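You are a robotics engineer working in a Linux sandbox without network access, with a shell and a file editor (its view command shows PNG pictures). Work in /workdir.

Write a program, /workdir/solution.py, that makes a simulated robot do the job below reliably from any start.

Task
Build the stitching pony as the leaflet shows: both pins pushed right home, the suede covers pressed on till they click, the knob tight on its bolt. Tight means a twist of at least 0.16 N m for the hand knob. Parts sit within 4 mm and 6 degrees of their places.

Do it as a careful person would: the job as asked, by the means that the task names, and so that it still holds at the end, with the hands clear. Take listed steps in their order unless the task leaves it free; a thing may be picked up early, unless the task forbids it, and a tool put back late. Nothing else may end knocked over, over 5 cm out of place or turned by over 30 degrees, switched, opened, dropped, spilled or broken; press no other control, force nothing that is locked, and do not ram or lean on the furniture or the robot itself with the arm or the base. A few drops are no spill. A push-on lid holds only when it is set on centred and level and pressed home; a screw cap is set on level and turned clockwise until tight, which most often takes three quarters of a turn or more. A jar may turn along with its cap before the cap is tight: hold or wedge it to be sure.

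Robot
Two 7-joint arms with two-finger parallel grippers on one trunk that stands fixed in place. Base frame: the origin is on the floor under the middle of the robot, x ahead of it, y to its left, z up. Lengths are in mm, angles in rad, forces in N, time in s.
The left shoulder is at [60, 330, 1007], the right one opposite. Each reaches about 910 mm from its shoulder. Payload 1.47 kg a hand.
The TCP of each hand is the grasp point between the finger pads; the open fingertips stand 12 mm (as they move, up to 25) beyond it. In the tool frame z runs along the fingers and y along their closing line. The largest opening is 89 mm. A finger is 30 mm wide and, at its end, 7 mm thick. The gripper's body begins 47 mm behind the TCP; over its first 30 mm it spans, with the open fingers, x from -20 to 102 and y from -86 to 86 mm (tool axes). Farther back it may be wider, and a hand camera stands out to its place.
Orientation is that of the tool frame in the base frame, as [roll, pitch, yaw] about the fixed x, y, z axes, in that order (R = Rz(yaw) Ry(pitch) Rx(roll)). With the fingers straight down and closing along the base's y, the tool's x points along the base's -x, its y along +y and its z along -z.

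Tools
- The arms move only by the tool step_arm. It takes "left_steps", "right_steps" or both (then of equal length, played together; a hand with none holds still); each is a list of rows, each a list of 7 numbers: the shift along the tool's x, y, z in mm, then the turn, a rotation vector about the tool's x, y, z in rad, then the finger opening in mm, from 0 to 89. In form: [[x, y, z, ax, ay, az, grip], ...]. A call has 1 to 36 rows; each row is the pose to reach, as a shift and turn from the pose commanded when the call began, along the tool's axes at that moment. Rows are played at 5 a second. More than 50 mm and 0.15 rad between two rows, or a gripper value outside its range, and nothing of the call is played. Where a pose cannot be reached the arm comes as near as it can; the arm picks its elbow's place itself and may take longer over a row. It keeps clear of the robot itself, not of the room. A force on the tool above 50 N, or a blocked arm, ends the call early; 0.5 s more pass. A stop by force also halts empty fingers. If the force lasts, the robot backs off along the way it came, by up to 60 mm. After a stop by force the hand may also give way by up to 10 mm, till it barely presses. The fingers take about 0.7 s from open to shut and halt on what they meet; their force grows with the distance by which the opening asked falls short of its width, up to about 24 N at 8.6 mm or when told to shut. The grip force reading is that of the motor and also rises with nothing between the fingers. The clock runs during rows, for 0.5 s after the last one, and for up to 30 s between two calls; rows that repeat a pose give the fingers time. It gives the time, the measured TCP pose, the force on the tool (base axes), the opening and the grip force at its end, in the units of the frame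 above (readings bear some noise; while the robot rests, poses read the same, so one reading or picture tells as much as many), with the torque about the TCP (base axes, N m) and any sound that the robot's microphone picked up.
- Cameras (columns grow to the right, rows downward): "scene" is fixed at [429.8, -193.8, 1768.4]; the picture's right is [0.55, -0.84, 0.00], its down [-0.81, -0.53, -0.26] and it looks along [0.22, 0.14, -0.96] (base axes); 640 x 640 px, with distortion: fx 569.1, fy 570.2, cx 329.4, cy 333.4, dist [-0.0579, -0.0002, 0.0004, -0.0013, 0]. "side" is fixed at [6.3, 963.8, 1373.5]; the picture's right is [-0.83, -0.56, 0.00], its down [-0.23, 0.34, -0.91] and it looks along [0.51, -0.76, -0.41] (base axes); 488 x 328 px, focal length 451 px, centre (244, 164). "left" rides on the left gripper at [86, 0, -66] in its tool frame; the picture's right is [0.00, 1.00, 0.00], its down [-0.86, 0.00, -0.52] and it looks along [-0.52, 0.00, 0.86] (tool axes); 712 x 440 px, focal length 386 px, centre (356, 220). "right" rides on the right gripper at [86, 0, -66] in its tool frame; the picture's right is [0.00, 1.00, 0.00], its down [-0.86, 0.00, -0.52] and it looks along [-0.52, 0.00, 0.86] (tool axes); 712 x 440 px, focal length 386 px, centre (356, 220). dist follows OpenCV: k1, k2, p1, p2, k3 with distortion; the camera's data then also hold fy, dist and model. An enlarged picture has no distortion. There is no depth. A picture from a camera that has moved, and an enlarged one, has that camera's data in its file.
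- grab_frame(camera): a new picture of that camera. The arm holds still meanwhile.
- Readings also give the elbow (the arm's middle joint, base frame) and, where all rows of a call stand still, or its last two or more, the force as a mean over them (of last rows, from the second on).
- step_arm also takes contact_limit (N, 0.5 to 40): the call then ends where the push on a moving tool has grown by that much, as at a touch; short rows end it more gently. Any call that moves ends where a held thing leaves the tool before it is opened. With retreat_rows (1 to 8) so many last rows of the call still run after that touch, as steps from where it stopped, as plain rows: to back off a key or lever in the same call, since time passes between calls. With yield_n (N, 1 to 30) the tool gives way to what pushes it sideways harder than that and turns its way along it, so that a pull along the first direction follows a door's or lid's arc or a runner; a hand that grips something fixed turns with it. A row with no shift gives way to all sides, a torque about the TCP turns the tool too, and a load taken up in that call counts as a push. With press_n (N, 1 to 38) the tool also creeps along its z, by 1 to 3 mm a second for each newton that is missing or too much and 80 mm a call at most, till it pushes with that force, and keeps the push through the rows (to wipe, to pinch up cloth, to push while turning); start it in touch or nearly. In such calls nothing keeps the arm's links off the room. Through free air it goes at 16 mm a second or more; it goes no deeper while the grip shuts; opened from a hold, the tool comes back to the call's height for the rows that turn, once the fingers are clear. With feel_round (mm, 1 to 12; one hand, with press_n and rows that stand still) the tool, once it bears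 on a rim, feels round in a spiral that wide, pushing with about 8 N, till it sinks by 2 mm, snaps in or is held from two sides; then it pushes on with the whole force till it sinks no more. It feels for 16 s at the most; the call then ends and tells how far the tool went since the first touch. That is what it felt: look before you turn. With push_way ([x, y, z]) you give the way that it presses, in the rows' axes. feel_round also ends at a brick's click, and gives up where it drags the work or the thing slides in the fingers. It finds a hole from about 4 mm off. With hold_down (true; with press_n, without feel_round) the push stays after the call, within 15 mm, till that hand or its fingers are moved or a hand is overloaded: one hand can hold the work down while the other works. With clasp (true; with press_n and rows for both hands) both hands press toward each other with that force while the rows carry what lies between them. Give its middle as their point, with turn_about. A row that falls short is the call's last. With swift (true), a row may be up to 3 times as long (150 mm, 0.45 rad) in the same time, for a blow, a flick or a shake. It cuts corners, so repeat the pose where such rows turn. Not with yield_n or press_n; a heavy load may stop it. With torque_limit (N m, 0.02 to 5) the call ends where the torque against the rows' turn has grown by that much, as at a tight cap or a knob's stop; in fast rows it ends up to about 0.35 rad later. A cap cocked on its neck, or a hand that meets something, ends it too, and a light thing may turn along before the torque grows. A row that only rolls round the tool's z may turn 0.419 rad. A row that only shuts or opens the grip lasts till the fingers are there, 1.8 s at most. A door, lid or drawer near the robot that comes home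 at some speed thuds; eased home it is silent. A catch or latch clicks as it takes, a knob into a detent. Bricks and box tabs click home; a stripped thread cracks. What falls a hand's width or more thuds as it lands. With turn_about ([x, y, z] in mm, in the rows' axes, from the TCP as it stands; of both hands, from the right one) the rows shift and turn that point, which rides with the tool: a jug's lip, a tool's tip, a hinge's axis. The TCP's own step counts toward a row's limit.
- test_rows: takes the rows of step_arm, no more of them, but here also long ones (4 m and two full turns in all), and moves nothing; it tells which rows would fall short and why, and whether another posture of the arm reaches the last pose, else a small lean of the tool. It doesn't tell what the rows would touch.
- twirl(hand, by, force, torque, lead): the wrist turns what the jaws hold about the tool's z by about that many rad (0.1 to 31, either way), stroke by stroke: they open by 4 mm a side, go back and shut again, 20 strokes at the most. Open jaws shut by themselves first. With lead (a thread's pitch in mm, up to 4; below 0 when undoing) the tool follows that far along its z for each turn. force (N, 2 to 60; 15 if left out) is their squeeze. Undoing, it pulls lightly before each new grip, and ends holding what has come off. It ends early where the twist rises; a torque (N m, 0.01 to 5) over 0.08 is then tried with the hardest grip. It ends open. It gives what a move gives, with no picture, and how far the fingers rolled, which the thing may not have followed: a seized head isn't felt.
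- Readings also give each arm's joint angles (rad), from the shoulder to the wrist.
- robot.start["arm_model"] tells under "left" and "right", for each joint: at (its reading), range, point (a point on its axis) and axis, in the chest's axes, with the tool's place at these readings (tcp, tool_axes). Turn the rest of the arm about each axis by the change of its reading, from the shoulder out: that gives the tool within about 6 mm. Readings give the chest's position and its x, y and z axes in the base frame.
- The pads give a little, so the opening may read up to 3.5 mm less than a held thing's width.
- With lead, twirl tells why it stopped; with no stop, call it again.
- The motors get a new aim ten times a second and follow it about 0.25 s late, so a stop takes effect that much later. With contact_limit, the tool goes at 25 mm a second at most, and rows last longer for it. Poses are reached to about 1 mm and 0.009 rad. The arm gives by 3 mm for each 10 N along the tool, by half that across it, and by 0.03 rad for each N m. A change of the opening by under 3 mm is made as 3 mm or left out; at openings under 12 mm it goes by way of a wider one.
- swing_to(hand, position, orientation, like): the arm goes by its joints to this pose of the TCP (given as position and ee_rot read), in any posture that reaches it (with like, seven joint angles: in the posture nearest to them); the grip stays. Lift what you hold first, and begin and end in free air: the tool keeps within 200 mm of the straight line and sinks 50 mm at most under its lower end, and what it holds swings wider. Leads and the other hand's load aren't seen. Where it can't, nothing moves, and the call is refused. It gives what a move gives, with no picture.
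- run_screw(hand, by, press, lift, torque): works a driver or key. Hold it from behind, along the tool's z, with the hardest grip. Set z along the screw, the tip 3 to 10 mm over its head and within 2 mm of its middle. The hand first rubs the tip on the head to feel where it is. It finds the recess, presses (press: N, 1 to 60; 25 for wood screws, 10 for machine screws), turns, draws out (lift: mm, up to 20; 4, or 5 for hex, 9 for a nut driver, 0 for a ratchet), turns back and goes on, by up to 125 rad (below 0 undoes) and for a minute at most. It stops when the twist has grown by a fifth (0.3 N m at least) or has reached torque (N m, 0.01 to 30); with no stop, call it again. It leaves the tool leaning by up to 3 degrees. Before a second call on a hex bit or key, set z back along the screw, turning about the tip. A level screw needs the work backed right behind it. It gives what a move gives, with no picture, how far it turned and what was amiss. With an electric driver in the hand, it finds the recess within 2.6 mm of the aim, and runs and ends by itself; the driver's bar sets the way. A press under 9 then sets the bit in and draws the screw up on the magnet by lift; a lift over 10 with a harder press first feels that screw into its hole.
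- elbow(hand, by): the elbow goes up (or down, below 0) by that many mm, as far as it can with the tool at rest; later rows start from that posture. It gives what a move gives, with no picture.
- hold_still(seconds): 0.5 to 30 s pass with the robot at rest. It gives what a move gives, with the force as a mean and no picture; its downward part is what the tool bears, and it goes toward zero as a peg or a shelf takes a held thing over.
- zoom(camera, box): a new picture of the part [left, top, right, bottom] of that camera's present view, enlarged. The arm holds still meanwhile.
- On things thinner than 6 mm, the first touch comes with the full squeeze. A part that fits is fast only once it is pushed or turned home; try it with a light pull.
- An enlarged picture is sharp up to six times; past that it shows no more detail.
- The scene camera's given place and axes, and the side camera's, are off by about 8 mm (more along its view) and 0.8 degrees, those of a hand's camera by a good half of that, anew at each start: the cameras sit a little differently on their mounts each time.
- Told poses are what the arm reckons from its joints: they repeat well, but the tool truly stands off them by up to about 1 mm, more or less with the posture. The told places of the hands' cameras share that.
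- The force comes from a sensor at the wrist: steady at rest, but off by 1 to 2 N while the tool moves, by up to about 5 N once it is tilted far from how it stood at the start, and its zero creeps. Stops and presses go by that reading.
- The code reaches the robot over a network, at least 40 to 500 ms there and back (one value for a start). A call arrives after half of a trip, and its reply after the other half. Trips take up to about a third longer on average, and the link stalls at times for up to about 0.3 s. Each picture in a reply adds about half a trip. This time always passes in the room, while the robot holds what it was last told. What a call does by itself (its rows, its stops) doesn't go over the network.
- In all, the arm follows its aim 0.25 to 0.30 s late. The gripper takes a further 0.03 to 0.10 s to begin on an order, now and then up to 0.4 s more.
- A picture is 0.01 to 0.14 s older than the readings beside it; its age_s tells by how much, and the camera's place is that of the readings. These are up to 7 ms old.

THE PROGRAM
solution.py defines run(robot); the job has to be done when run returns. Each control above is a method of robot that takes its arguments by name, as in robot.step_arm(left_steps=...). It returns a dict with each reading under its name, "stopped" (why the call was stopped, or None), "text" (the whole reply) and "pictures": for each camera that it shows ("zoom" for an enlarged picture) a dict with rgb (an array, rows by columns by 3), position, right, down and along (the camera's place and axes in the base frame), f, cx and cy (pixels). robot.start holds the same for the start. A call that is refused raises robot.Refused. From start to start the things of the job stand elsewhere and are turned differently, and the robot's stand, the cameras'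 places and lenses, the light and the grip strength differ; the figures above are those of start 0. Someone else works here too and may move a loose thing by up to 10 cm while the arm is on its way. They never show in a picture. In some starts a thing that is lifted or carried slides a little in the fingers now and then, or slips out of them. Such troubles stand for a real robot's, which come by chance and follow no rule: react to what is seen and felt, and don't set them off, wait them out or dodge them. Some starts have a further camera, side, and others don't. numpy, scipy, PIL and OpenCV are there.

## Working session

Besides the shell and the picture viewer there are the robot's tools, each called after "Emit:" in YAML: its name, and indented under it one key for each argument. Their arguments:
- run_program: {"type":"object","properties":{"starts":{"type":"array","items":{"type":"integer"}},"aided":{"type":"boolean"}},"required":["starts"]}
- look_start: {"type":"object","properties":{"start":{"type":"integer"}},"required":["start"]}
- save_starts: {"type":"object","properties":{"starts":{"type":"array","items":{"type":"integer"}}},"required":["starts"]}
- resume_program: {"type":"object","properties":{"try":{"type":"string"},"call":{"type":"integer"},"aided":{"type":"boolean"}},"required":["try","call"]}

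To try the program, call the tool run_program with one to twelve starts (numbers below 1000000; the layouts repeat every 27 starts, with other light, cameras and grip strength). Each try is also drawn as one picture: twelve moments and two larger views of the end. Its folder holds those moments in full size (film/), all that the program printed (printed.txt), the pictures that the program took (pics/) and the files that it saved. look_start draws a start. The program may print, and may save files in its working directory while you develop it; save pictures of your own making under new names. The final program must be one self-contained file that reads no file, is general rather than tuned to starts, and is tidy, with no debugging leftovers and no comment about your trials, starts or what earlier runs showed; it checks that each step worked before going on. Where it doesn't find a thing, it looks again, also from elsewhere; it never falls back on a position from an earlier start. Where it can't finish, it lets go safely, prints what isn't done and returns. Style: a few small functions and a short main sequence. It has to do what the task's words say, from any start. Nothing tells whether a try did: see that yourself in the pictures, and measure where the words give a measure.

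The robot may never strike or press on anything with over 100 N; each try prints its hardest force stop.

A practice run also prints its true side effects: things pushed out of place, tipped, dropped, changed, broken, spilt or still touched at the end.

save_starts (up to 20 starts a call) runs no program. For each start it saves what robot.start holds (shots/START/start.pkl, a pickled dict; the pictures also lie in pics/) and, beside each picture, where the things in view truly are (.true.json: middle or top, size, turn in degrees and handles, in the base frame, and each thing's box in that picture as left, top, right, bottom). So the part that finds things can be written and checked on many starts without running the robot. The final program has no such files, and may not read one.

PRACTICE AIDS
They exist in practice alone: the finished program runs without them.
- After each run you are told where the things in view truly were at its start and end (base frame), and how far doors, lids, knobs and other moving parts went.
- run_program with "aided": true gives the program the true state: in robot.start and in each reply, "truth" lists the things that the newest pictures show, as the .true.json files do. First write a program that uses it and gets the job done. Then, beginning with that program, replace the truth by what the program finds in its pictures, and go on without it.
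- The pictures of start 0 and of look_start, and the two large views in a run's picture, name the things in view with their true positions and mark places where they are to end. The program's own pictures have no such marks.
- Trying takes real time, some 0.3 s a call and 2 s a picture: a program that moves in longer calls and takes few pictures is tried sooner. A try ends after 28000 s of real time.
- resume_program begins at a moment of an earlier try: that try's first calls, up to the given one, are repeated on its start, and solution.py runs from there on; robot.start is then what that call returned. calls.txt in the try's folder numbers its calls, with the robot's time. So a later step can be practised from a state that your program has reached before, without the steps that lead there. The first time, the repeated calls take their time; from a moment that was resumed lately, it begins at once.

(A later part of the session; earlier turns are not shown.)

```bash
cd /workdir; cat src/h_*.py src/i_*.py
```

```text
# ---------------------------------------------------------------- looking at the table

WORKTOP = np.array([(330, 1000), (-750, 750)])
BOARDS = ("board", "jaw board", "parts board")
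PARTS = ("jaw", "jaw", "spacer", "cover", "cover", "knob", "wax", "reel", "post", "washer", "pin", "pin", "bolt")


def around(point, radius):
    return point[:2, None] + (-radius, radius)


def boards(cell):
    """The two boards, the left one first."""
    return sorted(cell.loose(*BOARDS), key=lambda board: -board.middle[1])


def table_front(cell):
    """How near to the robot the table surely reaches, and its middle between the boards."""
    return min(apply(b.T, b.shape.corners)[:, 0].min() for b in boards(cell)), np.mean([b.middle[1] for b in boards(cell)])


def looks(arm, target, distance, directions):
    """The views from as many of the directions as the arm can reach."""
    views = []
    if arm.other.span is None:
        arm.other.park()
    for direction in directions:
        with contextlib.suppress(Trouble):
            views.append(arm.look(target, distance, np.array(direction)))
    return views


def table_views(cell):
    for arm in cell.arms:
        arm.park()
    views = [cell.picture(thing.middle + 40 * X, 260) for thing in (*boards(cell), cell.base)]
    for arm, board, s in zip(cell.arms, boards(cell), SIDES):
        views += looks(arm, board.middle + (30, -30 * s, 20), 380, ((-0.9, 0.3 * s, 1), (0, 0.7 * s, 1), Z, (-0.3, -0.8 * s, 1)))
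        views += looks(arm, cell.base.middle, 300, ((0, 0.2 * s, 1), (-0.9, 0, 1)))
    return views


def nearer_arm(cell, thing):
    return cell.left if thing.middle[1] > table_front(cell)[1] / 2 else cell.right


def high_views(cell, thing):
    arm, spot = nearer_arm(cell, thing), np.r_[thing.middle[:2], TABLE]
    for each in cell.arms:
        each.park()
    return [cell.picture(spot, 260), *looks(arm, spot, 360, ((-0.7, 0, 1), (0, 0.6, 1), (0, -0.6, 1)))]


def close_views(cell, thing):
    """Two views from different sides, one of them onto a face with holes."""
    arm = nearer_arm(cell, thing)
    home = unit((arm.chain.shoulder - thing.middle) * (1, 1, 0))
    faces = [s * thing.T[:3, :3] @ normal for _, normal in thing.shape.marks for s in SIDES]
    face = max([face for face in faces if abs(face[2]) < 0.7] or [home], key=lambda face: face @ home)
    side = np.cross(Z, face)
    distance = np.clip(2.7 * thing.shape.radius, 150, 280)
    return looks(arm, thing.middle, distance, (face + Z, 0.6 * np.sign(side @ home + 1e-6) * side - 0.2 * face + Z))


def rough_layout(cell):
    """Find the big things in the fixed camera's picture. Till the parts are known, the arms keep above them all."""
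    cell.things = [Thing("clutter", np.eye(4), Shape([box(*WORKTOP, (TABLE, TABLE + 200))], step=500))]
    for arm in cell.arms:
        arm.park()
    views, found = [cell.picture(np.array([600, 0, TABLE]), 5000)], []
    set_grey(views)
    for kind in ("board", "board", "base", "leaflet"):
        found.append(find(kind, views, WORKTOP + [[200 * (kind == "leaflet")], [0]], found, cell.random, searches=1)[0])
    cell.things, cell.base = cell.things + found, found[2]
    cell.things.append(Thing("wall", shift(0, table_front(cell)[1] - 660, 0)))
    return views


def calibrate(cell, views):
    """Correct the cameras' places by the base and the boards, and tell the boards apart."""
    lenses = {view.lens: MOUNT for view in views}
    for each in lenses:
        set_grey([view for view in views if view.lens is each])
    plain, (leaflet,) = boards(cell), cell.loose("leaflet")
    fit({**dict.fromkeys((*plain, cell.base), LEVEL), **lenses}, views, (25, 18, 12, 8, 5, 3))
    cell.base, found = find("base", views, WORKTOP, [], cell.random, [cell.base])[0], []
    for kind in ("parts board", "jaw board"):
        hints = [Thing(kind, b.T @ S) for b in plain for S in spins(4) if all(norm(b.middle - t.middle) > 100 for t in found)]
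        found.append(find(kind, views[::2], WORKTOP, found, cell.random, hints)[0])
    fit({**dict.fromkeys((*found, cell.base), LEVEL), **lenses}, views, (3, 2, 1.2, 1.2))
    leaflet = find("leaflet", views, WORKTOP + [[200], [0]], found, cell.random, [leaflet], 1)[0]
    cell.things = [cell.base, *found, leaflet, *cell.loose("wall")]


def survey(cell):
    calibrate(cell, views := rough_layout(cell) + table_views(cell))
    corners = np.vstack([apply(thing.T, thing.shape.corners) for thing in (cell.base, *boards(cell))])
    area = np.c_[corners.min(0) - 40, corners.max(0) + (140, 40, 0)][:2]
    for kind in PARTS:
        thing, share = find(kind, views[1:], area, cell.known(), cell.random)
        thing.sure = share > SURE
        cell.things.append(thing)
    return True


def locate(cell, thing):
    """Make sure where a thing is: from close by, else from higher up round its last place, else over the whole table."""
    for scope in range(not thing.sure, 4):
        others = cell.known(thing, *cell.built(*RESTS) * (thing is cell.base))
        if scope:
            thing.sure = False
            views, area = (high_views(cell, thing), around(thing.middle, 220)) if scope == 1 else (table_views(cell), WORKTOP)
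            found, share = find(thing.kind, views, area, others, cell.random, searches=3)
            if share < 0.5:
                continue
            cell.move(thing, found.T)
            thing.sure = True
        found, share = find(thing.kind, close_views(cell, thing), around(thing.middle, 60), others, cell.random, [thing.at(thing.T)], 1)
        if share > SURE:
            return cell.move(thing, found.T)
    raise Trouble(f"the {thing.kind} is nowhere to be seen")


# ---------------------------------------------------------------- where the parts go

# On the base: the place, the way in, how deep that is, the part that receives it and the one to hold against the push.
FITS = {
    "spacer": (shift(0, 0, 18), -Z, 40, "base", None),
    "jaw": (shift(-23.3, 0, 26), -Z, 48, "base", None),
    "pin": (frame(X, Y, (-43.6, 12, 43)), X, 74, "base", "base"),
    "cover": (shift(-9.3, 0, 196), -Z, 20, "jaw", None),
    "bolt": (frame(X, Y, (-31.3, 0, 126)), X, 85.5, "jaw", "base"),
    "washer": (frame(X, Y, (36.9, 0, 126)), -X, 20.1, "bolt", "bolt"),
    "knob": (frame(X, Y, (46.5, 0, 126)), -X, 7.7, "bolt", "bolt"),
    "wax": (shift(100, 0, 6), -Z, 12, "base", None),
    "post": (shift(-100, 0, 6), -Z, 12, "base", None),
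    "reel": (shift(-100, 0, 18), -Z, 58, "post", None)}
STANDOFF = 14
STROKE = rad(120)

# Which of its own directions may point up when a part is set down for a new grasp, if not just z.
STANDS = {"spacer": (Z, -Z, X, Y), "cover": (Z, -Z, X), "pin": (X, Z), "bolt": (X, Z), "knob": (Z, -Z), "post": (Z, X)}


class Seat:
    """A place for a part, on a carrier or else on the table. The host is the part that receives it."""

    def __init__(self, cell, kind, place, carrier=None, way=-Z, depth=0, host=None, steady=None, price=0):
        self.kind, self.place, self.carrier, self.way, self.depth = kind, place, carrier, way, depth
        self.host, self.steady, self.price = host or carrier, steady, price
        self.arms = cell.arms if not steady else [cell.left if self.axis[1] < 0 else cell.right]

    @property
    def axis(self):
        return self.carrier.T[:3, :3] @ self.way if self.carrier else self.way

    @property
    def T(self):
        T = self.carrier.T @ self.place if self.carrier else self.place
        if self.host is self.carrier:
            return T
        return shift(apply(self.host.T @ inv(self.carrier.T @ self.host.place), self.mouth(T)) - self.mouth(T)) @ T

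    def mouth(self, T):
        """Where the part first meets its host on the way to this pose."""
        return T[:3, 3] + self.axis * ((SHAPES[self.kind].corners @ T[:3, :3].T @ self.axis).max() - self.depth)

    def short(self, thing):
        """How far the part stands out of the seat; infinite if it isn't in line with it."""
        short = (apply(self.T, thing.shape.middle) - thing.middle) @ self.axis
        stray = thing.shape.distance(apply(inv(self.T) @ shift(short * self.axis) @ thing.T, thing.shape.corners)).max()
        return short if stray < 6 and short > -14 else np.inf

    def station(self, arm, thing, choice=None, T=None):
        station = Station(arm, thing, self.T if T is None else T, -(self.depth + STANDOFF) * self.axis, choice)
        if self.kind == "knob" and self.steady:
            off_axis = norm(np.cross(station.tools[..., :3, 3] - self.T[:3, 3], self.axis), axis=-1)
            station.prices[(off_axis > 1) | (station.tools[..., :3, 2] @ self.axis < 0.999)] = np.inf
            station.stroke = STROKE
        return station


def open_seats(cell, kind):
    """The places on the pony where a part of this kind is still missing."""
    place, way, depth, host, steady = FITS[kind]
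    seats = []
    for S in spins(PARTS.count(kind)):
        if not any(np.allclose(thing.place, S @ place) for thing in cell.built(kind)):
            hosts = sorted(cell.built(host), key=lambda thing: norm((thing.place - S @ place)[:3, 3]))
            seats.append(Seat(cell, kind, S @ place, cell.base, apply(S, way), depth, hosts[0], steady and cell.built(steady)[0]))
    return seats


def base_price(cell, T):
    """How ill a pose suits the base: it is best between the boards and across the robot, with the post's end to the left."""
    (front, middle), (post,), (x, y, z) = table_front(cell), cell.loose("post"), T[:3, 3]
    room = gap(apply(T, cell.base.shape.spread(6)), cell.known(cell.base), 20, False).min()
    askew = norm(rotvec(T @ turn(np.pi / 2 * Z))) + abs(z - TABLE) / 10
    return (abs(x - max(front + 75, 530)) / 25 + abs(y - middle) / 30 + 8 * askew + max(70 - abs(x - post.middle[0]), 0) / 20
            + (20 / room if room > 3 else 50))


def base_seats(cell):
    front, middle = table_front(cell)
    poses = [shift(max(front + 75, 530) + x, middle + y, TABLE) @ turn((yaw - np.pi / 2) * Z)
             for x, y, yaw in itertools.product(range(-20, 200, 10), range(-30, 31, 10), (0, -0.15, 0.15))]
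    return sorted([Seat(cell, "base", T, price=base_price(cell, T)) for T in poses], key=lambda seat: seat.price)[:3]


def standing(shape, up):
    """The pose in which the shape rests at the origin on the side opposite to up."""
    planes, weight = ConvexHull(shape.corners).equations, shape.skin.mean(0)
    down = planes[(planes[:, :3] @ up / -(planes[:, :3] @ weight + planes[:, 3])).argmin(), :3]
    T = inv(frame(-down, X + Y + Z, shape.middle))
    return shift(0, 0, -lowest(shape, T[None])[0]) @ T


def free_spots(cell, thing):
    """Points on the table or on a board, in different regions, each with the radius of the free room round it."""
    front, middle = table_front(cell)
    origin, free = np.array([front, middle - 500]), np.pad(np.ones((240, 498), np.uint8), 1)
    for other in cell.known(thing):
        for k, hull in enumerate(other.shape.hulls):
            outline = cv2.convexHull(((apply(other.T, hull.points)[:, :2] - origin)[:, ::-1] / 2).astype(np.int32))
            cv2.drawContours(free, [outline], 0, 0, 1 if other.kind in BOARDS and k == 0 else cv2.FILLED)
    room = 2 * cv2.distanceTransform(free, cv2.DIST_L2, 5).ravel()
    points = origin + 2 * np.indices(free.shape).reshape(2, -1).T
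    anchors = [(540, middle + y) for y in (-330, -180, 180, 330)] + [(660, middle + y) for y in (-130, 0, 130)]
    for k in {(np.minimum(room, 65) - norm(points - anchor, axis=1) / 4).argmax() for anchor in anchors}:
        on_board = gap(np.r_[points[k], TABLE + 4], boards(cell), table=False) < 0
        yield np.r_[points[k], TABLE + 9 * on_board], room[k]


def stages(cell, thing):
    """Seats where a part can wait for a new grasp."""
    if thing is cell.base:
        return base_seats(cell)
    seats, spots = [], list(free_spots(cell, thing))
    for up in STANDS.get(thing.kind, (Z,)):
        T = standing(thing.shape, up)
        radius = norm(apply(T, thing.shape.corners)[:, :2], axis=1).max()
        tippy = apply(T, thing.shape.corners)[:, 2].max() / radius / 2
        seats += [Seat(cell, thing.kind, shift(spot) @ S @ T, price=tippy + 60 / room)
                  for spot, room in spots if room > radius + 6 for S in spins(12)]
    if thing.kind == "jaw":
        (board,) = cell.loose("jaw board")
        holders = [Seat(cell, "jaw", shift(x, 85, 9) @ S, board, depth=28) for x in (-70, 20) for S in spins(2)]
        seats += [seat for seat in holders if gap(apply(seat.T, thing.shape.skin), cell.known(thing, board), table=False).min() > 4]
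    return seats


def plan_via_stage(cell, thing, starts, ends):
    """A plan that sets the part down so that a second grasp can serve one of the end stations, or at least is likelier to."""
    options = []
    for seat in stages(cell, thing):
        offers = {arm: seat.station(arm, thing).prices.min(0) + grasps(thing.kind)[2] for arm in cell.arms}
        options.append((seat, offers, seat.price + cell.random.random()))

    def outlook(option):
        _, offers, price = option
        there, on = (min([(offers[s.arm] + s.prices.min(0)).min() for s in stations], default=0) for stations in (starts, ends))
        return price + there + min(on, 12 + sum(min(offer.min(), 5) for offer in offers.values()))

    fallback = None
    for _ in range(min(len(options), 12)):
        options.sort(key=outlook)
        seat = options.pop(0)[0]
        stations = {arm: seat.station(arm, thing) for arm in cell.arms}
        if plan := cheapest([(start, stations[start.arm]) for start in starts]):
            if not ends or cheapest([(stations[end.arm], end) for end in ends]):
                return plan, seat
            fallback = fallback or (plan, seat)
    return fallback


def way_out(thing, seats):
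    """The shift that frees a part: back along its way in if it is part way into a seat, else upward."""
    for seat in seats:
        if seat.short(thing) < seat.depth:
            return -(seat.depth + STANDOFF - seat.short(thing)) * seat.axis
    return 60 * Z


def plan_move(cell, thing, seats):
    """A plan that takes the part to the first of the seats that one grasp can serve, else to a stage, and that seat."""
    starts = {arm: Station(arm, thing, thing.T, way_out(thing, seats)) for arm in cell.arms}
    ends = [[seat.station(arm, thing) for arm in seat.arms] for seat in seats]
    for seat, stations in zip(seats, ends):
        if plan := cheapest([(starts[end.arm], end) for end in stations]):
            return plan, seat
    return plan_via_stage(cell, thing, list(starts.values()), ends and ends[0])


def burden(cell, thing):
    """A loose part that lies on this one, if there is any."""
    rising = carry([shift(0, 0, z) @ thing.T for z in (6, 12, 20, 30)], thing.shape.skin)
    for other in cell.loose(*RESTS):
        if other is not thing and other.sure and gap(rising, [other], table=False).min() < min(gap(apply(thing.T, thing.shape.skin), [other], table=False).min() - 1, -2):
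            return other


def neighbour(cell, thing):
    """A loose part that stands close to this one, if there is any."""
    near = [other for other in cell.loose(*RESTS) if other is not thing and other.sure
            and gap(apply(thing.T, thing.shape.skin), [other], 40, False).min() < 35]
    return near[cell.random.integers(len(near))] if near else None


def next_part(cell, kind):
    """The loose part of this kind to take next, and the open seats in the order that leaves its twin the nearer one."""
    def rank(thing):
        entered = any(seat.short(thing) < seat.depth for seat in seats)
        return not entered, not thing.sure, bool(burden(cell, thing)), thing.T[2, 2] > 0.995, -thing.T[2, 0]

    seats = open_seats(cell, kind)
    thing, *twins = sorted(cell.loose(kind), key=rank)
    sign, point = (-1, twins[0].middle) if twins and twins[0].sure else (1, thing.middle)
    return thing, sorted(seats, key=lambda seat: sign * norm(seat.T[:3, 3] - point))
```

```bash
cd /workdir; cat src/j_*.py src/k_*.py src/z_*.py
```

```text
# ---------------------------------------------------------------- taking, measuring and letting go

NUDGED = trust((0.004, 0.004, 0.03), (2, 2, 1))
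DRIFT = trust(0.001, 1)


def recheck(cell, thing, views, weight, lenses=()):
    """Correct a thing's pose by the views, and make sure that it is still there."""
    copy, others = thing.at(thing.T), cell.known(thing)
    fit({copy: weight, **dict.fromkeys(lenses, DRIFT)}, views, (4, 2.5, 1.5, 1.2), others)
    if (confirmed(copy, views, others) - 0.35).sum() < -8:
        raise Trouble(f"the {thing.kind} isn't where it was")
    cell.move(thing, copy.T)


def see_load(arm, views):
    """Measure how the load sits between the fingers."""
    thing, pads = arm.load, (fingertip(arm.span) - 8) * Z
    slips = [np.eye(4)] + [turn(s * angle * Y, pads) for s in SIDES for angle in (0.15, 0.35)]
    slips += [shift(6 * s * way) for s in SIDES for way in (X, Z)]
    weight = trust((0.03, 0.12, 0.03), (3, 0.5, 3), arm.T, apply(arm.T, pads) - thing.middle)
    guesses = [thing.at(arm.T @ slip @ arm.hold) for slip in slips]
    thing.T = best_fit(guesses, views, weight, (4, 2.5, 1.5, 1.2), arm.cell.known(thing), thing)[0].T
    arm.carry(thing)


def see_seat(arm, seat):
    """Measure the seat's carrier and host in new pictures, and give these."""
    cell, views, mouth = arm.cell, [arm.picture()], seat.mouth(seat.T)
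    if seat.carrier:
        if in_sight(mouth[None], cell.scene.eye, arm.body()[:2] + arm.other.body()[:2], 5)[0]:
            views.append(cell.picture(mouth, 120))
            views[1].lens = cell.scene.lens.at(cell.scene.lens.T)
        recheck(cell, seat.carrier, views, NUDGED, [view.lens for view in views[1:]])
    if seat.host is not seat.carrier:
        seat.host.T = seat.carrier.T @ seat.host.place
        recheck(cell, seat.host, views, trust(0.015, 0.5, lever=seat.host.T[:3, 3] - seat.host.middle))
    return views


def grip(plan, thing):
    """Shut the hand on a thing as planned, after a last look at it."""
    arm, grasp = plan.arm, inv(thing.T) @ plan.start
    arm.open(opening(plan.width))
    arm.go(*plan.source.path(plan.start), but=[thing])
    recheck(arm.cell, thing, [arm.picture()], trust(0.02, 1))
    tool = thing.T @ grasp
    if not (arm.line(tool @ shift(0, 0, -30), 20) or arm.line(tool, 4, contact_limit=8)):
        arm.open(0)
        if abs(arm.width - plan.width) < 3.5:
            arm.span = arm.width
            return grasp
    arm.open(opening(plan.width))
    arm.line(tool @ shift(0, 0, -HOVER), 15)
    raise Trouble(f"the {arm.name} hand got no good hold on the {thing.kind}")


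def pick(plan, thing):
    arm = plan.arm
    arm.other.park()
    grasp = grip(plan, thing)
    thing.T = arm.T @ inv(grasp)
    arm.carry(thing)
    if stopped := arm.line(shift(plan.source.way) @ arm.aim, 8):
        raise Trouble(f"the {thing.kind} doesn't come free: {stopped}")
    see_load(arm, [arm.picture()])


def steady(arm, thing):
    """Hold a part of the pony, with the fingers side by side so that they don't lift it."""
    station = Station(arm, thing, thing.T, 0 * Z)
    station.prices += 3 * np.abs(station.tools[..., 2, 1])
    if not (plan := cheapest([(station, station)])):
        raise Trouble(f"the {arm.name} hand can't get at the {thing.kind}")
    grip(plan, thing)
    arm.reserve(arm.T)


def let_go(arm):
    width, arm.span = arm.span, None
    arm.carry(None)
    arm.open(opening(width))
    arm.line(arm.aim @ shift(0, 0, -HOVER), 12)
    arm.reserve()


# ---------------------------------------------------------------- fitting parts

PROBES = np.vstack([0 * Z, ring(1.3, 0, 5)[[0, 2, 4, 1, 3]], ring(2.5, 0, 7)[[3, 0, 4, 1, 5, 2, 6]]])
CLICK = 32
PITCH, TIGHT = 1.5, 0.28


def push(arm, tool, axis, force, pace=1.6):
    """Go along the axis through the tool pose until the push has grown by the force."""
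    return arm.line(shift((4 + 0.3 * force) * axis) @ tool, pace, contact_limit=force)


def insert(arm, seat, aim):
    """Push the load into its seat; where it bears on a rim, measure again and try a little to the side."""
    thing, out = arm.load, seat.depth + 4
    enough = 10 if thing.kind == "cover" and seat.host else 4
    for probe in PROBES if seat.host else PROBES[:2]:
        see_load(arm, see_seat(arm, seat))
        tool = shift(apply(frame(seat.axis, X), probe) * (1 if out > seat.depth - 4 else 0.5)) @ aim()
        if gap(apply(tool, hand_points(arm.width, 4)), arm.obstacles()).min() < -1.5:
            raise Trouble(f"the {thing.kind} sits askew in the hand")
        arm.line(shift(-out * seat.axis) @ tool, 6)
        push(arm, tool, seat.axis, 10 if seat.host else 5)
        if seat.short(thing) < enough:
            see_load(arm, [arm.picture()])
        if seat.short(thing) < enough:
            return
        out = min((apply(seat.T, thing.shape.middle) - thing.middle) @ seat.axis, seat.depth + 1) + 4
        arm.line(shift(-4 * seat.axis) @ arm.aim, 3)
    raise Trouble(f"the {thing.kind} doesn't go in")


def screw(arm, angle, pace, lead=PITCH, **options):
    """Roll the tool by the angle, following the thread. Gives how far it turned, and whether that was stopped."""
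    start, angles = arm.aim, np.linspace(0, angle, int(abs(angle) / pace) + 2)[1:]
    stopped = arm.play([start @ turn(a * Z) @ shift(0, 0, lead * a / 2 / np.pi) for a in angles], **options)
    return rotvec(inv(start) @ arm.aim)[2], bool(stopped)


def start_thread(arm):
    """Turn the knob under a light push until a light pull shows that the thread has taken it."""
    for force in (5, 9, 14):
        turned, _ = screw(arm, STROKE, 0.2, press_n=force)
        start = arm.aim
        arm.line(start @ shift(0, 0, -0.3 * force), 1)
        arm.load.fast = bool(arm.line(arm.aim @ shift(0, 0, -4.5), 1, contact_limit=4))
        arm.line(start @ shift(0, 0, -0.3 * force), 2)
        if arm.load.fast:
            return
        screw(arm, -turned, 0.3)
    raise Trouble("the thread doesn't take the knob")


def put(plan, seat):
    """Carry the load to its seat and fit it there, while the other hand holds against a sideways push."""
    arm, thing = plan.arm, plan.arm.load
    spin = min(SYMMETRIES[thing.kind], key=lambda S: norm(rotvec(inv(seat.T @ S) @ plan.end @ arm.hold)))

    def aim():
        return seat.T @ spin @ inv(arm.hold)

    arm.go(*plan.target.path(aim())[::-1])
    arm.reserve(*plan.target.path(aim()))
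    if seat.steady:
        steady(arm.other, seat.steady)
    try:
        insert(arm, seat, aim)
        if seat.host and thing.kind == "cover":
            push(arm, aim(), seat.axis, CLICK, 1)
        if seat.host and thing.kind == "knob":
            start_thread(arm)
    except Trouble:
        if arm.load:
            arm.line(plan.target.path(aim())[-1], 5)
        raise
    withdraw(arm, thing, seat)


def withdraw(arm, thing, seat):
    """Take both hands off, and look where the part has come to rest."""
    for hand in (arm, arm.other):
        if hand.span is not None:
            let_go(hand)
    recheck(arm.cell, thing, see_seat(arm, seat), trust(0.02, 1))


def pokes(thing, seat):
    """The poses of the shut hand, in the part's frame, at which the fingertips bear on the middle of the part's back."""
    axis, tools = seat.T[:3, :3].T @ seat.axis, []
    back = thing.shape.middle + axis * ((thing.shape.corners - thing.shape.middle) @ axis).min()
    for way, spin in itertools.product(np.vstack([Z, ring(0.35, 1, 8), ring(0.7, 1, 8)]), spins(12)):
        T = frame(axis, X + Y) @ frame(way, X) @ spin
        tips = apply(T, fingers(0).corners)
        tools.append(shift(back - tips[tips @ axis > (tips @ axis).max() - 0.4].mean(0)) @ T)
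    return np.array(tools), np.zeros(len(tools)), 6 * (1 - np.array(tools)[:, :3, 2] @ axis)


def press(cell, thing, seat):
    """Push a part right home with the fingertips."""
    stations = [seat.station(arm, thing, pokes(thing, seat)) for arm in seat.arms]
    if not (plan := cheapest([(station, station) for station in stations])):
        raise Trouble(f"no hand can press on the {thing.kind}")
    arm, hover, poke = plan.arm, plan.start @ shift(0, 0, -HOVER), inv(seat.T) @ plan.start
    arm.other.park()
    arm.open(0)
    arm.go(hover, plan.start)
    arm.reserve(hover, plan.start)
    if seat.steady:
        steady(arm.other, seat.steady)
    see_seat(arm, seat)
    arm.line(shift(-STANDOFF * seat.axis) @ seat.T @ poke, 15)
    pressed = push(arm, seat.T @ poke, seat.axis, CLICK if thing.kind == "cover" else 10, 1)
    short = ((seat.T @ poke)[:3, 3] - arm.T[:3, 3]) @ seat.axis
    arm.line(shift(-STANDOFF * seat.axis) @ seat.T @ poke, 5)
    arm.line(hover, 15)
    arm.reserve()
    thing.T = shift((seat.short(thing) - short) * seat.axis) @ thing.T
    withdraw(arm, thing, seat)
    thing.fast = thing.kind == "cover" and bool(pressed) and short < 2


def twist_tight(arm):
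    """Turn the held knob stroke by stroke, slowly once it is snug, until the wrist feels the twist."""
    snug, idle = False, arm.read("moment")
    for _ in range(30):
        turned = 0
        while turned < STROKE - 0.03:
            angle, stopped = screw(arm, 0.08, 0.045) if snug else screw(arm, STROKE - turned, 0.3, torque_limit=0.15)
            turned, snug, twist = turned + angle, snug or stopped, (idle - arm.read("moment")) @ arm.T[:3, 2]
            if twist > TIGHT:
                return
        arm.open(opening(arm.span))
        screw(arm, -turned, 0.4, 0)
        snug, idle = twist > 0.1, arm.read("moment")
        arm.open(0)
        if abs(arm.width - arm.span) > 5:
            raise Trouble("the hand lost its hold on the knob")
    raise Trouble("the knob doesn't get tight")


def tighten(cell, knob, seat):
    """Screw the knob tight while the other hand holds the bolt's head."""
    (arm,), spin = seat.arms, inv(seat.T) @ knob.T
    knob.T = seat.T @ frame(Z, spin[:3, 0], spin[2, 3] * Z)
    steady(arm.other, seat.steady)
    station = seat.station(arm, knob, T=knob.T)
    if not (plan := cheapest([(station, station)])):
        raise Trouble("no hand can get at the knob")
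    grasp = grip(plan, knob)
    try:
        twist_tight(arm)
    finally:
        knob.T = arm.T @ inv(grasp)
    withdraw(arm, knob, seat)


# ---------------------------------------------------------------- the job

ORDER = ("spacer", "jaw", "pin", "cover", "bolt", "washer", "knob", "wax", "post", "reel")


def set_down(arm):
    """Put the load on a free spot, or failing that right below."""
    thing, choice = arm.load, (inv(arm.hold)[None], np.array([arm.span]), np.zeros(1))
    seats = {seat.station(arm, thing, choice): seat for seat in stages(arm.cell, thing)}
    for station, seat in seats.items():
        station.prices += seat.price / 2
    with contextlib.suppress(Trouble):
        if seats and (plan := cheapest([(station, station) for station in seats])):
            put(plan, seats[plan.target])
    if arm.load:
        arm.line(shift(0, 0, TABLE - arm.T[2, 3]) @ arm.aim, 4, contact_limit=5)
        let_go(arm)


def clear_hands(cell):
    """Let go of everything safely and park the arms."""
    for arm in sorted(cell.arms, key=lambda arm: bool(arm.load)):
        arm.reserve()
        if arm.span is not None and (not arm.load or arm.load.fast):
            let_go(arm)
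        elif not arm.parked:
            arm.back_off()
        if arm.load:
            set_down(arm)
        with contextlib.suppress(Trouble):
            arm.park()
    for arm in cell.arms:
        arm.park()


def fetch(cell, thing, seats):
    """Move a part to one of the seats; failing that, to a stage for a new grasp, or else move aside what is in its way."""
    other = burden(cell, thing)
    found = not other and plan_move(cell, thing, seats)
    if not found and (other := other or neighbour(cell, thing)):
        locate(cell, thing := other)
        found = plan_move(cell, thing, [])
    if not found:
        raise Trouble(f"no hand can get at the {thing.kind}")
    pick(found[0], thing)
    put(*found)
    return found[1]


def lay_base(cell):
    """Turn the base so that each hand can work on one of its ends. Gives whether it lies so."""
    locate(cell, cell.base)
    seats = base_seats(cell)
    if base_price(cell, cell.base.T) < seats[0].price + 1.5:
        cell.base.place = np.eye(4)
        return True
    fetch(cell, cell.base, seats)


def install(cell, kind):
    """Work on the next loose part of this kind. Gives whether none is left."""
    thing, seats = next_part(cell, kind)
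    locate(cell, thing)
    seat = min(seats, key=lambda seat: seat.short(thing))
    if not thing.fast and (seat.short(thing) > 3.5 or kind == "knob"):
        seat = fetch(cell, thing, seats)
        if seat not in seats:
            return False
    if kind == "knob":
        tighten(cell, thing, seat)
    elif not thing.fast and seat.short(thing) < 8 and (kind == "cover" or kind in ("pin", "bolt") and seat.short(thing) > 1.5):
        press(cell, thing, seat)
    if not thing.fast and (seat.short(thing) > 3.5 or kind == "cover"):
        raise Trouble(f"the {kind} isn't home")
    thing.place = seat.place
    if kind != "knob":
        thing.T = cell.base.T @ seat.place
    return not cell.loose(kind)


def persist(cell, step, *arguments):
    """Repeat a step until it tells that it is done, and start afresh after each trouble."""
    troubled = False
    for _ in range(14):
        try:
            if troubled:
                clear_hands(cell)
                if cell.built("base"):
                    locate(cell, cell.base)
            troubled = False
            if step(cell, *arguments):
                return
        except Trouble as trouble:
            print(f"Starting this step afresh: {trouble}")
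            troubled = True
    raise Trouble("it failed too often")


def run(robot):
    cell = Cell(robot)
    try:
        persist(cell, survey)
        persist(cell, lay_base)
        for kind in ORDER:
            persist(cell, install, kind)
        print("The pony is built.")
    except Trouble as trouble:
        print(f"Stopped, as {trouble}. Not done:", ", ".join(kind for kind in ORDER if len(cell.built(kind)) < PARTS.count(kind)))
    with contextlib.suppress(Trouble):
        clear_hands(cell)
```

```bash
cd /workdir; cat dev/debug.py dev/build.py dev/sv.py dev/truth.py dev/p1.py dev/s1.py dev/lab.py
```

```text
import os,sys,time,pickle,traceback
exec(open('/workdir/dev/truth.py').read())
np.set_printoptions(precision=1,suppress=True,linewidth=200)
class D: n=0; cell=None; depth=0; truth=[]; pics=0
LOG=open('log.txt','w')
def say(*a):
    print(f"[{D.n} {D.cell.state['clock']:.0f}s c{time.process_time():.0f}]"+' '*D.depth,*a,file=LOG,flush=True)
_print=print
def print(*a,**k):
    if 'file' not in k: say('PRINT',*a)
    _print(*a,**k)
def wrap(name,owner=None):
    def deco(f):
        old=getattr(owner,name) if owner else globals()[name]
        def new(*a,**k): return f(old,*a,**k)
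        setattr(owner,name,new) if owner else globals().__setitem__(name,new)
    return deco
@wrap('call',Cell)
def _(old,cell,c,**k):
    D.n+=1; D.cell=cell; r=old(cell,c,**k)
    if r.get('truth'): D.truth=r['truth']
    extra=' | '.join(l for l in r['text'].split('\n') if l and not l.startswith(('left_','right_','clock','chest','right joints','left joints','taken','truth')))
    if extra and c=='step_arm': say('  >',extra.split('; the commanded')[0].replace('the force on the tool changed by as much as was asked','CONTACT')[:260])
    return r
def terr(t):
    c=[np.array(x['centre']) for x in D.truth if NAMES.get(x['name'])==t.kind]
    return f" true{t.middle-min(c,key=lambda p:norm(p-t.middle))}" if c else ''
def shot(views,things,tag,centre=None,radius=None):
    ims=[]
    for v in views[:4]:
        im=np.clip(255*(v.levels[0]/255.)**0.75,0,255).astype(np.uint8); im=cv2.resize(im,None,fx=1.5,fy=1.5,interpolation=cv2.INTER_CUBIC)
        for t,col in zip(things,((0,255,0),(0,200,255),(255,0,255),(255,255,0))*5):
            P=apply(t.T,t.shape.outline(apply(inv(t.T),v.eye))[:,:3])
            if not len(P): continue
            P=P[in_sight(P,v.eye,[o for o in D.cell.known(t)+v.blockers])]; uv,z=v.project(P)
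            for u in (uv[(z>20)&v.covers(uv)]+.5)*1.5-.5: cv2.circle(im,(int(u[0]*16),int(u[1]*16)),16,col,-1,cv2.LINE_AA,4)
        ims.append(im if im.shape[0]<=660 else cv2.resize(im,(im.shape[1]*660//im.shape[0],660),interpolation=cv2.INTER_AREA))
    if ims: cv2.imwrite(f'd{D.n:04d}_{tag}.jpg',np.hstack([np.pad(i,((0,660-i.shape[0]),(0,0),(0,0))) for i in ims])[...,::-1],[1,85])
def dump(views,tag,**k):
    pass
def delta(t,T0): return f"d{t.middle-apply(T0,t.shape.middle)} r{np.degrees(rotvec(t.T@inv(T0)))}"
def share(t,views): m=confirmed(t,views,D.cell.known(t)); return f"share {m.mean():.2f}/{len(m)}"
@wrap('find')
def _(old,kind,views,*a,**k):
    t,s=old(kind,views,*a,**k); say('find',kind,t.middle,'up',t.T[2,:3].round(2).tolist(),f'{s:.2f}',len(views),'views'+terr(t))
    if D.depth and len(views)<=4: shot(views,[t],'find_'+kind.replace(' ','_'))
    return t,s
@wrap('recheck')
def _(old,cell,t,views,*a):
    T0=t.T
    try: old(cell,t,views,*a)
    finally: say('recheck',t.kind,delta(t,T0),share(t,views),len(views),'views'+terr(t)); (shot(views,[t],'re_'+t.kind.replace(' ','_')) if t.place is None else 0)
@wrap('see_load')
def _(old,arm,views):
    t=arm.load; T0=t.T; old(arm,views); R=arm.T[:3,:3]
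    say('load',t.kind,'tool d',(t.middle-apply(T0,t.shape.middle))@R,'r',np.degrees(rotvec(t.T@inv(T0)))@R,share(t,views)+terr(t))
    shot(views,[t]+[x for x in D.cell.built('base',*RESTS) if norm(x.middle-t.middle)<300],'load_'+t.kind)
@wrap('push')
def _(old,arm,tool,axis,force,pace=1.6):
    r=old(arm,tool,axis,force,pace); e=arm.T[:3,3]-tool[:3,3]
    say(f'push {force} short {-e@axis:.1f} side',e-axis*(e@axis),'F',arm.read('force'),'w',arm.read('width'),'stopped' if r else 'FREE'); return r
@wrap('screw')
def _(old,arm,angle,*a,**k):
    r=old(arm,angle,*a,**k); say(f"screw {angle:.2f} -> {r[0]:.2f} Mz {arm.read('moment')@arm.T[:3,2]:.3f} F",arm.read('force')@arm.T[:3,:3],'w',arm.read('width'),'at',arm.T[:3,3],'q7',arm.joints[6].round(2),'elbow',arm.read('elbow')); return r
@wrap('grip')
def _(old,plan,t):
    say('grip',t.kind,plan.arm.name,f'price {plan.price:.1f} w {plan.width}','z',plan.start[:3,2].round(2).tolist(),'->',plan.end[:3,2].round(2).tolist(),'local',(inv(t.T)@plan.start)[:3,3])
    try: return old(plan,t)
    finally: say(' width',plan.arm.read('width'),'F',plan.arm.read('force'))
@wrap('withdraw')
def _(old,arm,t,seat):
    old(arm,t,seat); say(f'rest {t.kind} short {seat.short(t):.1f} fast {t.fast}')
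@wrap('swing',Arm)
def _(old,arm,goal):
    t=arm.cell.state['clock']; old(arm,goal); e=np.abs(arm.joints-goal).max()
    if e>0.5: say(f'swing {arm.name} ended {e:.1f} rad off',arm.joints,goal)
def nest(name):
    @wrap(name)
    def _(old,*a,**k):
        say(name.upper(),*[x.kind if isinstance(x,(Thing,Seat)) else x for x in a if isinstance(x,(Thing,Seat,str))],*[f'STAGE {x.T[:3,3]} up{x.T[2,:3]}' for x in a if isinstance(x,Seat) and x.carrier is not D.cell.base]); D.depth+=1
        try: return old(*a,**k)
        finally: D.depth-=1
for name in ('locate','put','steady','press','tighten','set_down','clear_hands','install','lay_base'): nest(name)
def keep(cell):
    T=cell.things
    pickle.dump(dict(n=D.n,things=[(t.kind,t.T,t.place,t.sure,t.fast) for t in T],arms=[(a.lens.T,a.lens.grey,a.grip,a.mount,a.aim) for a in cell.arms],scene=(cell.scene.lens.T,cell.scene.lens.grey),start=D.start,state={k:v for k,v in cell.state.items() if k!='pictures'}),open(f'ck{D.n}.pkl','wb'))
    say('checkpoint',D.n)
def restore(robot,path):
    d=pickle.load(open(path,'rb')); now=dict(robot.start); robot.start.update(d['start']); D.start=d['start']; cell=D.cell=Cell(robot); D.n=d['n']; cell.state.update(d['state']); cell.state.update(now)
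    for k,T,p,s,f in d['things']: t=Thing(k,T); t.place,t.sure,t.fast=p,s,f; cell.things.append(t)
    cell.base=cell.things[0]; cell.scene.lens.T,cell.scene.lens.grey=d['scene']
    for a,x in zip(cell.arms,d['arms']): a.lens.T,a.lens.grey,a.grip,a.mount,a.aim=x; a.T=a.reading()
    return cell
@wrap('persist')
def _(old,cell,step,*a):
    if getattr(D,'resumed',0) and (step is survey or step is lay_base and cell.built('base') or a and not cell.loose(*a)): return
    if getattr(D,'stop',None) in a: raise Trouble('dev stop')
    old(cell,step,*a); keep(cell)
@wrap('run')
def _(old,robot):
    global Cell
    if RESUME:
        cell=restore(robot,RESUME); D.resumed=1; Cell=lambda r:cell
    else:
        D.start={k:v for k,v in robot.start.items() if k!='truth'}; D.cell=type('C',(),dict(state=robot.start))
    try: old(robot)
    except Exception: say(traceback.format_exc()); raise
    import resource; _print('cpu',round(time.process_time()),'MB',resource.getrusage(0).ru_maxrss//1024)
RESUME=None
import glob,sys
def source(extra=(),main=True):
    fs=sorted(glob.glob('/workdir/src/*.py'))
    if not main: fs=[f for f in fs if 'z_main' not in f]
    return ''.join(open(f).read() for f in fs)+''.join('\n\n'+open(f).read() for f in extra)
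if __name__=='__main__':
    open('/workdir/solution.py','w').write(source(sys.argv[1:]))
exec(open('/workdir/dev/lab.py').read()); exec(open('/workdir/dev/truth.py').read())
import glob,types
SURVEYS={int(f.split('start')[1].split('/')[0]):f for f in sorted(glob.glob('/workdir/runs/*/survey.pkl'))}
def load(n):
    d=pickle.load(open(SURVEYS[n],'rb')); cell=Cell(types.SimpleNamespace(start=dict(d['start'],pictures=start(n)['pictures']))); views=[]
    for x in d['data']:
        if x['tag']=='full': continue
        cell.state.update(x['state'])
        if x['cam']=='scene': v=View(x['pic'],cell.scene.lens,cell.left.body()+cell.right.body())
        else:
            arm=getattr(cell,x['cam']); v=View(x['pic'],arm.lens,arm.body()[2:]+arm.other.body()); v.marks=[Thing("pads", arm.T, Shape(pads(float(arm.read("width")))))]
        v.cam,v.tag,v.rgb=x['cam'],x['tag'],x['pic']['rgb']; views.append(v)
    return cell,views,d['truth']
def drawn(view,things,colour=(0,255,0),im=None):
    im=np.clip(255*(view.rgb/255.)**0.8,0,255).astype(np.uint8) if im is None else im
    for t in things:
        P=apply(t.T,t.shape.outline(apply(inv(t.T),view.eye))[:,:3]); P=P[in_sight(P,view.eye,[o for o in things if o is not t])]
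        uv,z=view.project(P)
        for u in uv[(z>20)&view.covers(uv)]: cv2.circle(im,(int(u[0]*16),int(u[1]*16)),9,colour,-1,cv2.LINE_AA,4)
    return im
def mont(ims,cols,w=660,out='/tmp/m.png'):
    ims=[cv2.resize(i,(w,int(i.shape[0]*w/i.shape[1])),interpolation=cv2.INTER_AREA if i.shape[1]>w else cv2.INTER_CUBIC) for i in ims]; rows=[]
    for k in range(0,len(ims),cols):
        r=ims[k:k+cols]; h=max(i.shape[0] for i in r); rows.append(np.hstack([np.pad(i,((0,h-i.shape[0]),(0,0),(0,0))) for i in r]+[np.zeros((h,w*(cols-len(r)),3),np.uint8)]))
    cv2.imwrite(out,np.vstack(rows)[...,::-1])
NAMES={'pony base':'base','spacer block':'spacer','pony jaw':'jaw','red headed pin':'pin','carriage bolt':'bolt','wide washer':'washer','reel post':'post','waxed thread reel':'reel','round wax cake':'wax','suede jaw cover':'cover','hand knob':'knob','pony jaw board':'jaw board','jaw board':'jaw board','pony parts board':'parts board'}
def from_truth(ts):
    out=[]
    for t in ts:
        k=NAMES.get(t['name'])
        if not k: continue
        sh=SHAPES[k]; c=np.array(t['centre']); R=turn(rad(t['yaw'])*Z)
        if t['tilt']>45:
            if k in('pin','bolt'): R=frame(X,Z)
            elif k=='washer': R=frame(Y,Z)
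            elif k=='cover': R=frame(np.cross(Z,across(t['yaw'])) if 0 else X,Z)
        if 'board' in k: out.append(Thing(k,shift(c[0],c[1],740)@R)); continue
        out.append(Thing(k,shift(c)@R@shift(-sh.middle)))
    return out
exec(open('/workdir/dev/sv.py').read())
ims=[]
AREA=((350,950),(-700,700))
for n in map(int,sys.argv[1:]):
    cell,views,truth=load(n); A=[v for v in views if v.tag=='all']; set_grey(A); known=[]; t=time.time()
    tr={x.kind:x for x in from_truth(truth)}; o=f'{n}'
    for k in('board','board','base'):
        known.append(find(k,A,AREA,known,cell.random,searches=1)[0])
    for c in('left','right'): set_grey([v for v in views if v.cam==c])
    t1=time.time()
    L=[cell.left.lens,cell.right.lens,cell.scene]
    fit({**{k:LEVEL for k in known},**{l:MOUNT for l in L}},views,(25,18,12,8,5,3))
    t2=time.time()
    base,a=best_fit(lookalikes(known[2]),views,LEVEL,(3,2),[]); o+=f' base {a:.2f}'
    out=[base]
    bs=known[:2]
    for k in('parts board','jaw board'):
        th,a=find(k,views[::2],AREA,out,cell.random,[Thing(k,b.T@S) for b in bs for S in spins(4)]); bs=[b for b in bs if norm(b.middle-th.middle)>100]; out.append(th); o+=f' {th.kind} {a:.2f}'
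    t3=time.time()
    fit({**{k:LEVEL for k in out},**{l:MOUNT for l in L}},views,(3,2,1.2,1.2))
    t4=time.time()
    for th in out: o+=f' | {confirmed(th,views,out).mean():.2f} '+(f'{norm(th.middle-tr[th.kind].middle):.1f} {np.degrees(norm(rotvec(inv(th.T)@tr[th.kind].T))):.1f}' if th.kind in tr else '')
    lf,a=find('leaflet',views,((650,1150),(-450,450)),out,cell.random); o+=f' leaflet {a:.2f} {lf.middle}'
    t5=time.time()
    print(o,np.diff([t,t1,t2,t3,t4,t5]).round(1)); ims.append(drawn(A[0],out+[lf]))
    pickle.dump(dict(things=[(x.kind,x.T) for x in out+[lf]],lens=[(l.T,l.grey) for l in L]),open(f'/tmp/st{n}.pkl','wb'))
mont(ims,4,480)
def run(robot):
    cell=Cell(robot); truth=robot.start['truth']; DATA=[]
    def rec(arm,tag):
        p=SHOTS[-1]; DATA.append(dict(pic=p,tag=tag,cam=arm.name if arm else 'scene',state={k:v for k,v in cell.state.items() if k not in('pictures','text','truth')}))
    cell.things=[Thing('clutter',np.eye(4),Shape([box((380,900),(60,520),(740,950)),box((380,950),(-600,60),(740,830)),box((900,1100),(-500,400),(740,1030))],step=50))]
    for arm in cell.arms: arm.park()
    r=cell.call('grab_frame',camera='scene'); rec(None,'full'); by={t['name']:t for t in truth+r['truth']}; truth=r['truth']+[t for t in truth if 'board' in t['name']]
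    P=r['pictures']['scene']; v=View(P,lens())
    c=lambda n:np.array(by[n]['centre'],float); aims=[c('carriage bolt')+[95,-10,0],c('pony base'),c('wide washer')+[15,-75,0]]
    wall=(aims[0][1]+aims[2][1])/2-660; cell.things.append(Thing('wall',np.eye(4),Shape([box((-500,1500),(wall-300,wall),(0,2000))],step=500)))
    cell.call('zoom',camera='scene',box=[0,0,640,640]); rec(None,'all')
    for a in aims:
        uv,z=v.project(a+[40,0,0]); h=260*v.f/z; b=np.clip(np.r_[uv-h,uv+h],0,640).round().astype(int).tolist(); cell.call('zoom',camera='scene',box=b); rec(None,'zoom')
    for arm,a,s in((cell.left,aims[0],1),(cell.right,aims[2],-1)):
        a=a+[30,-30*s,20]
        for tgt,d,dirs in((a,380,[(-.9,.3*s,1),(0,.7*s,1),(0,0,1),(-.3,-.8*s,1)]),(aims[1],300,[(0,.2*s,1),(-.9,0,1)])):
            for k in dirs:
                try: arm.look(tgt,d,np.array(k)); rec(arm,'look')
                except Trouble as e: print(e,k)
        arm.park()
    pickle.dump(dict(data=DATA,truth=truth,start={k:v for k,v in robot.start.items() if k!='pictures'}),open('survey.pkl','wb'))
import sys,pickle,time,json; sys.path.insert(0,'/workdir/dev')
import build
exec(compile(build.source(main=False),'solution','exec'))
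np.set_printoptions(precision=2,suppress=True,linewidth=170)
def start(n): return pickle.load(open(f'/workdir/shots/{n}/start.pkl','rb'))
```

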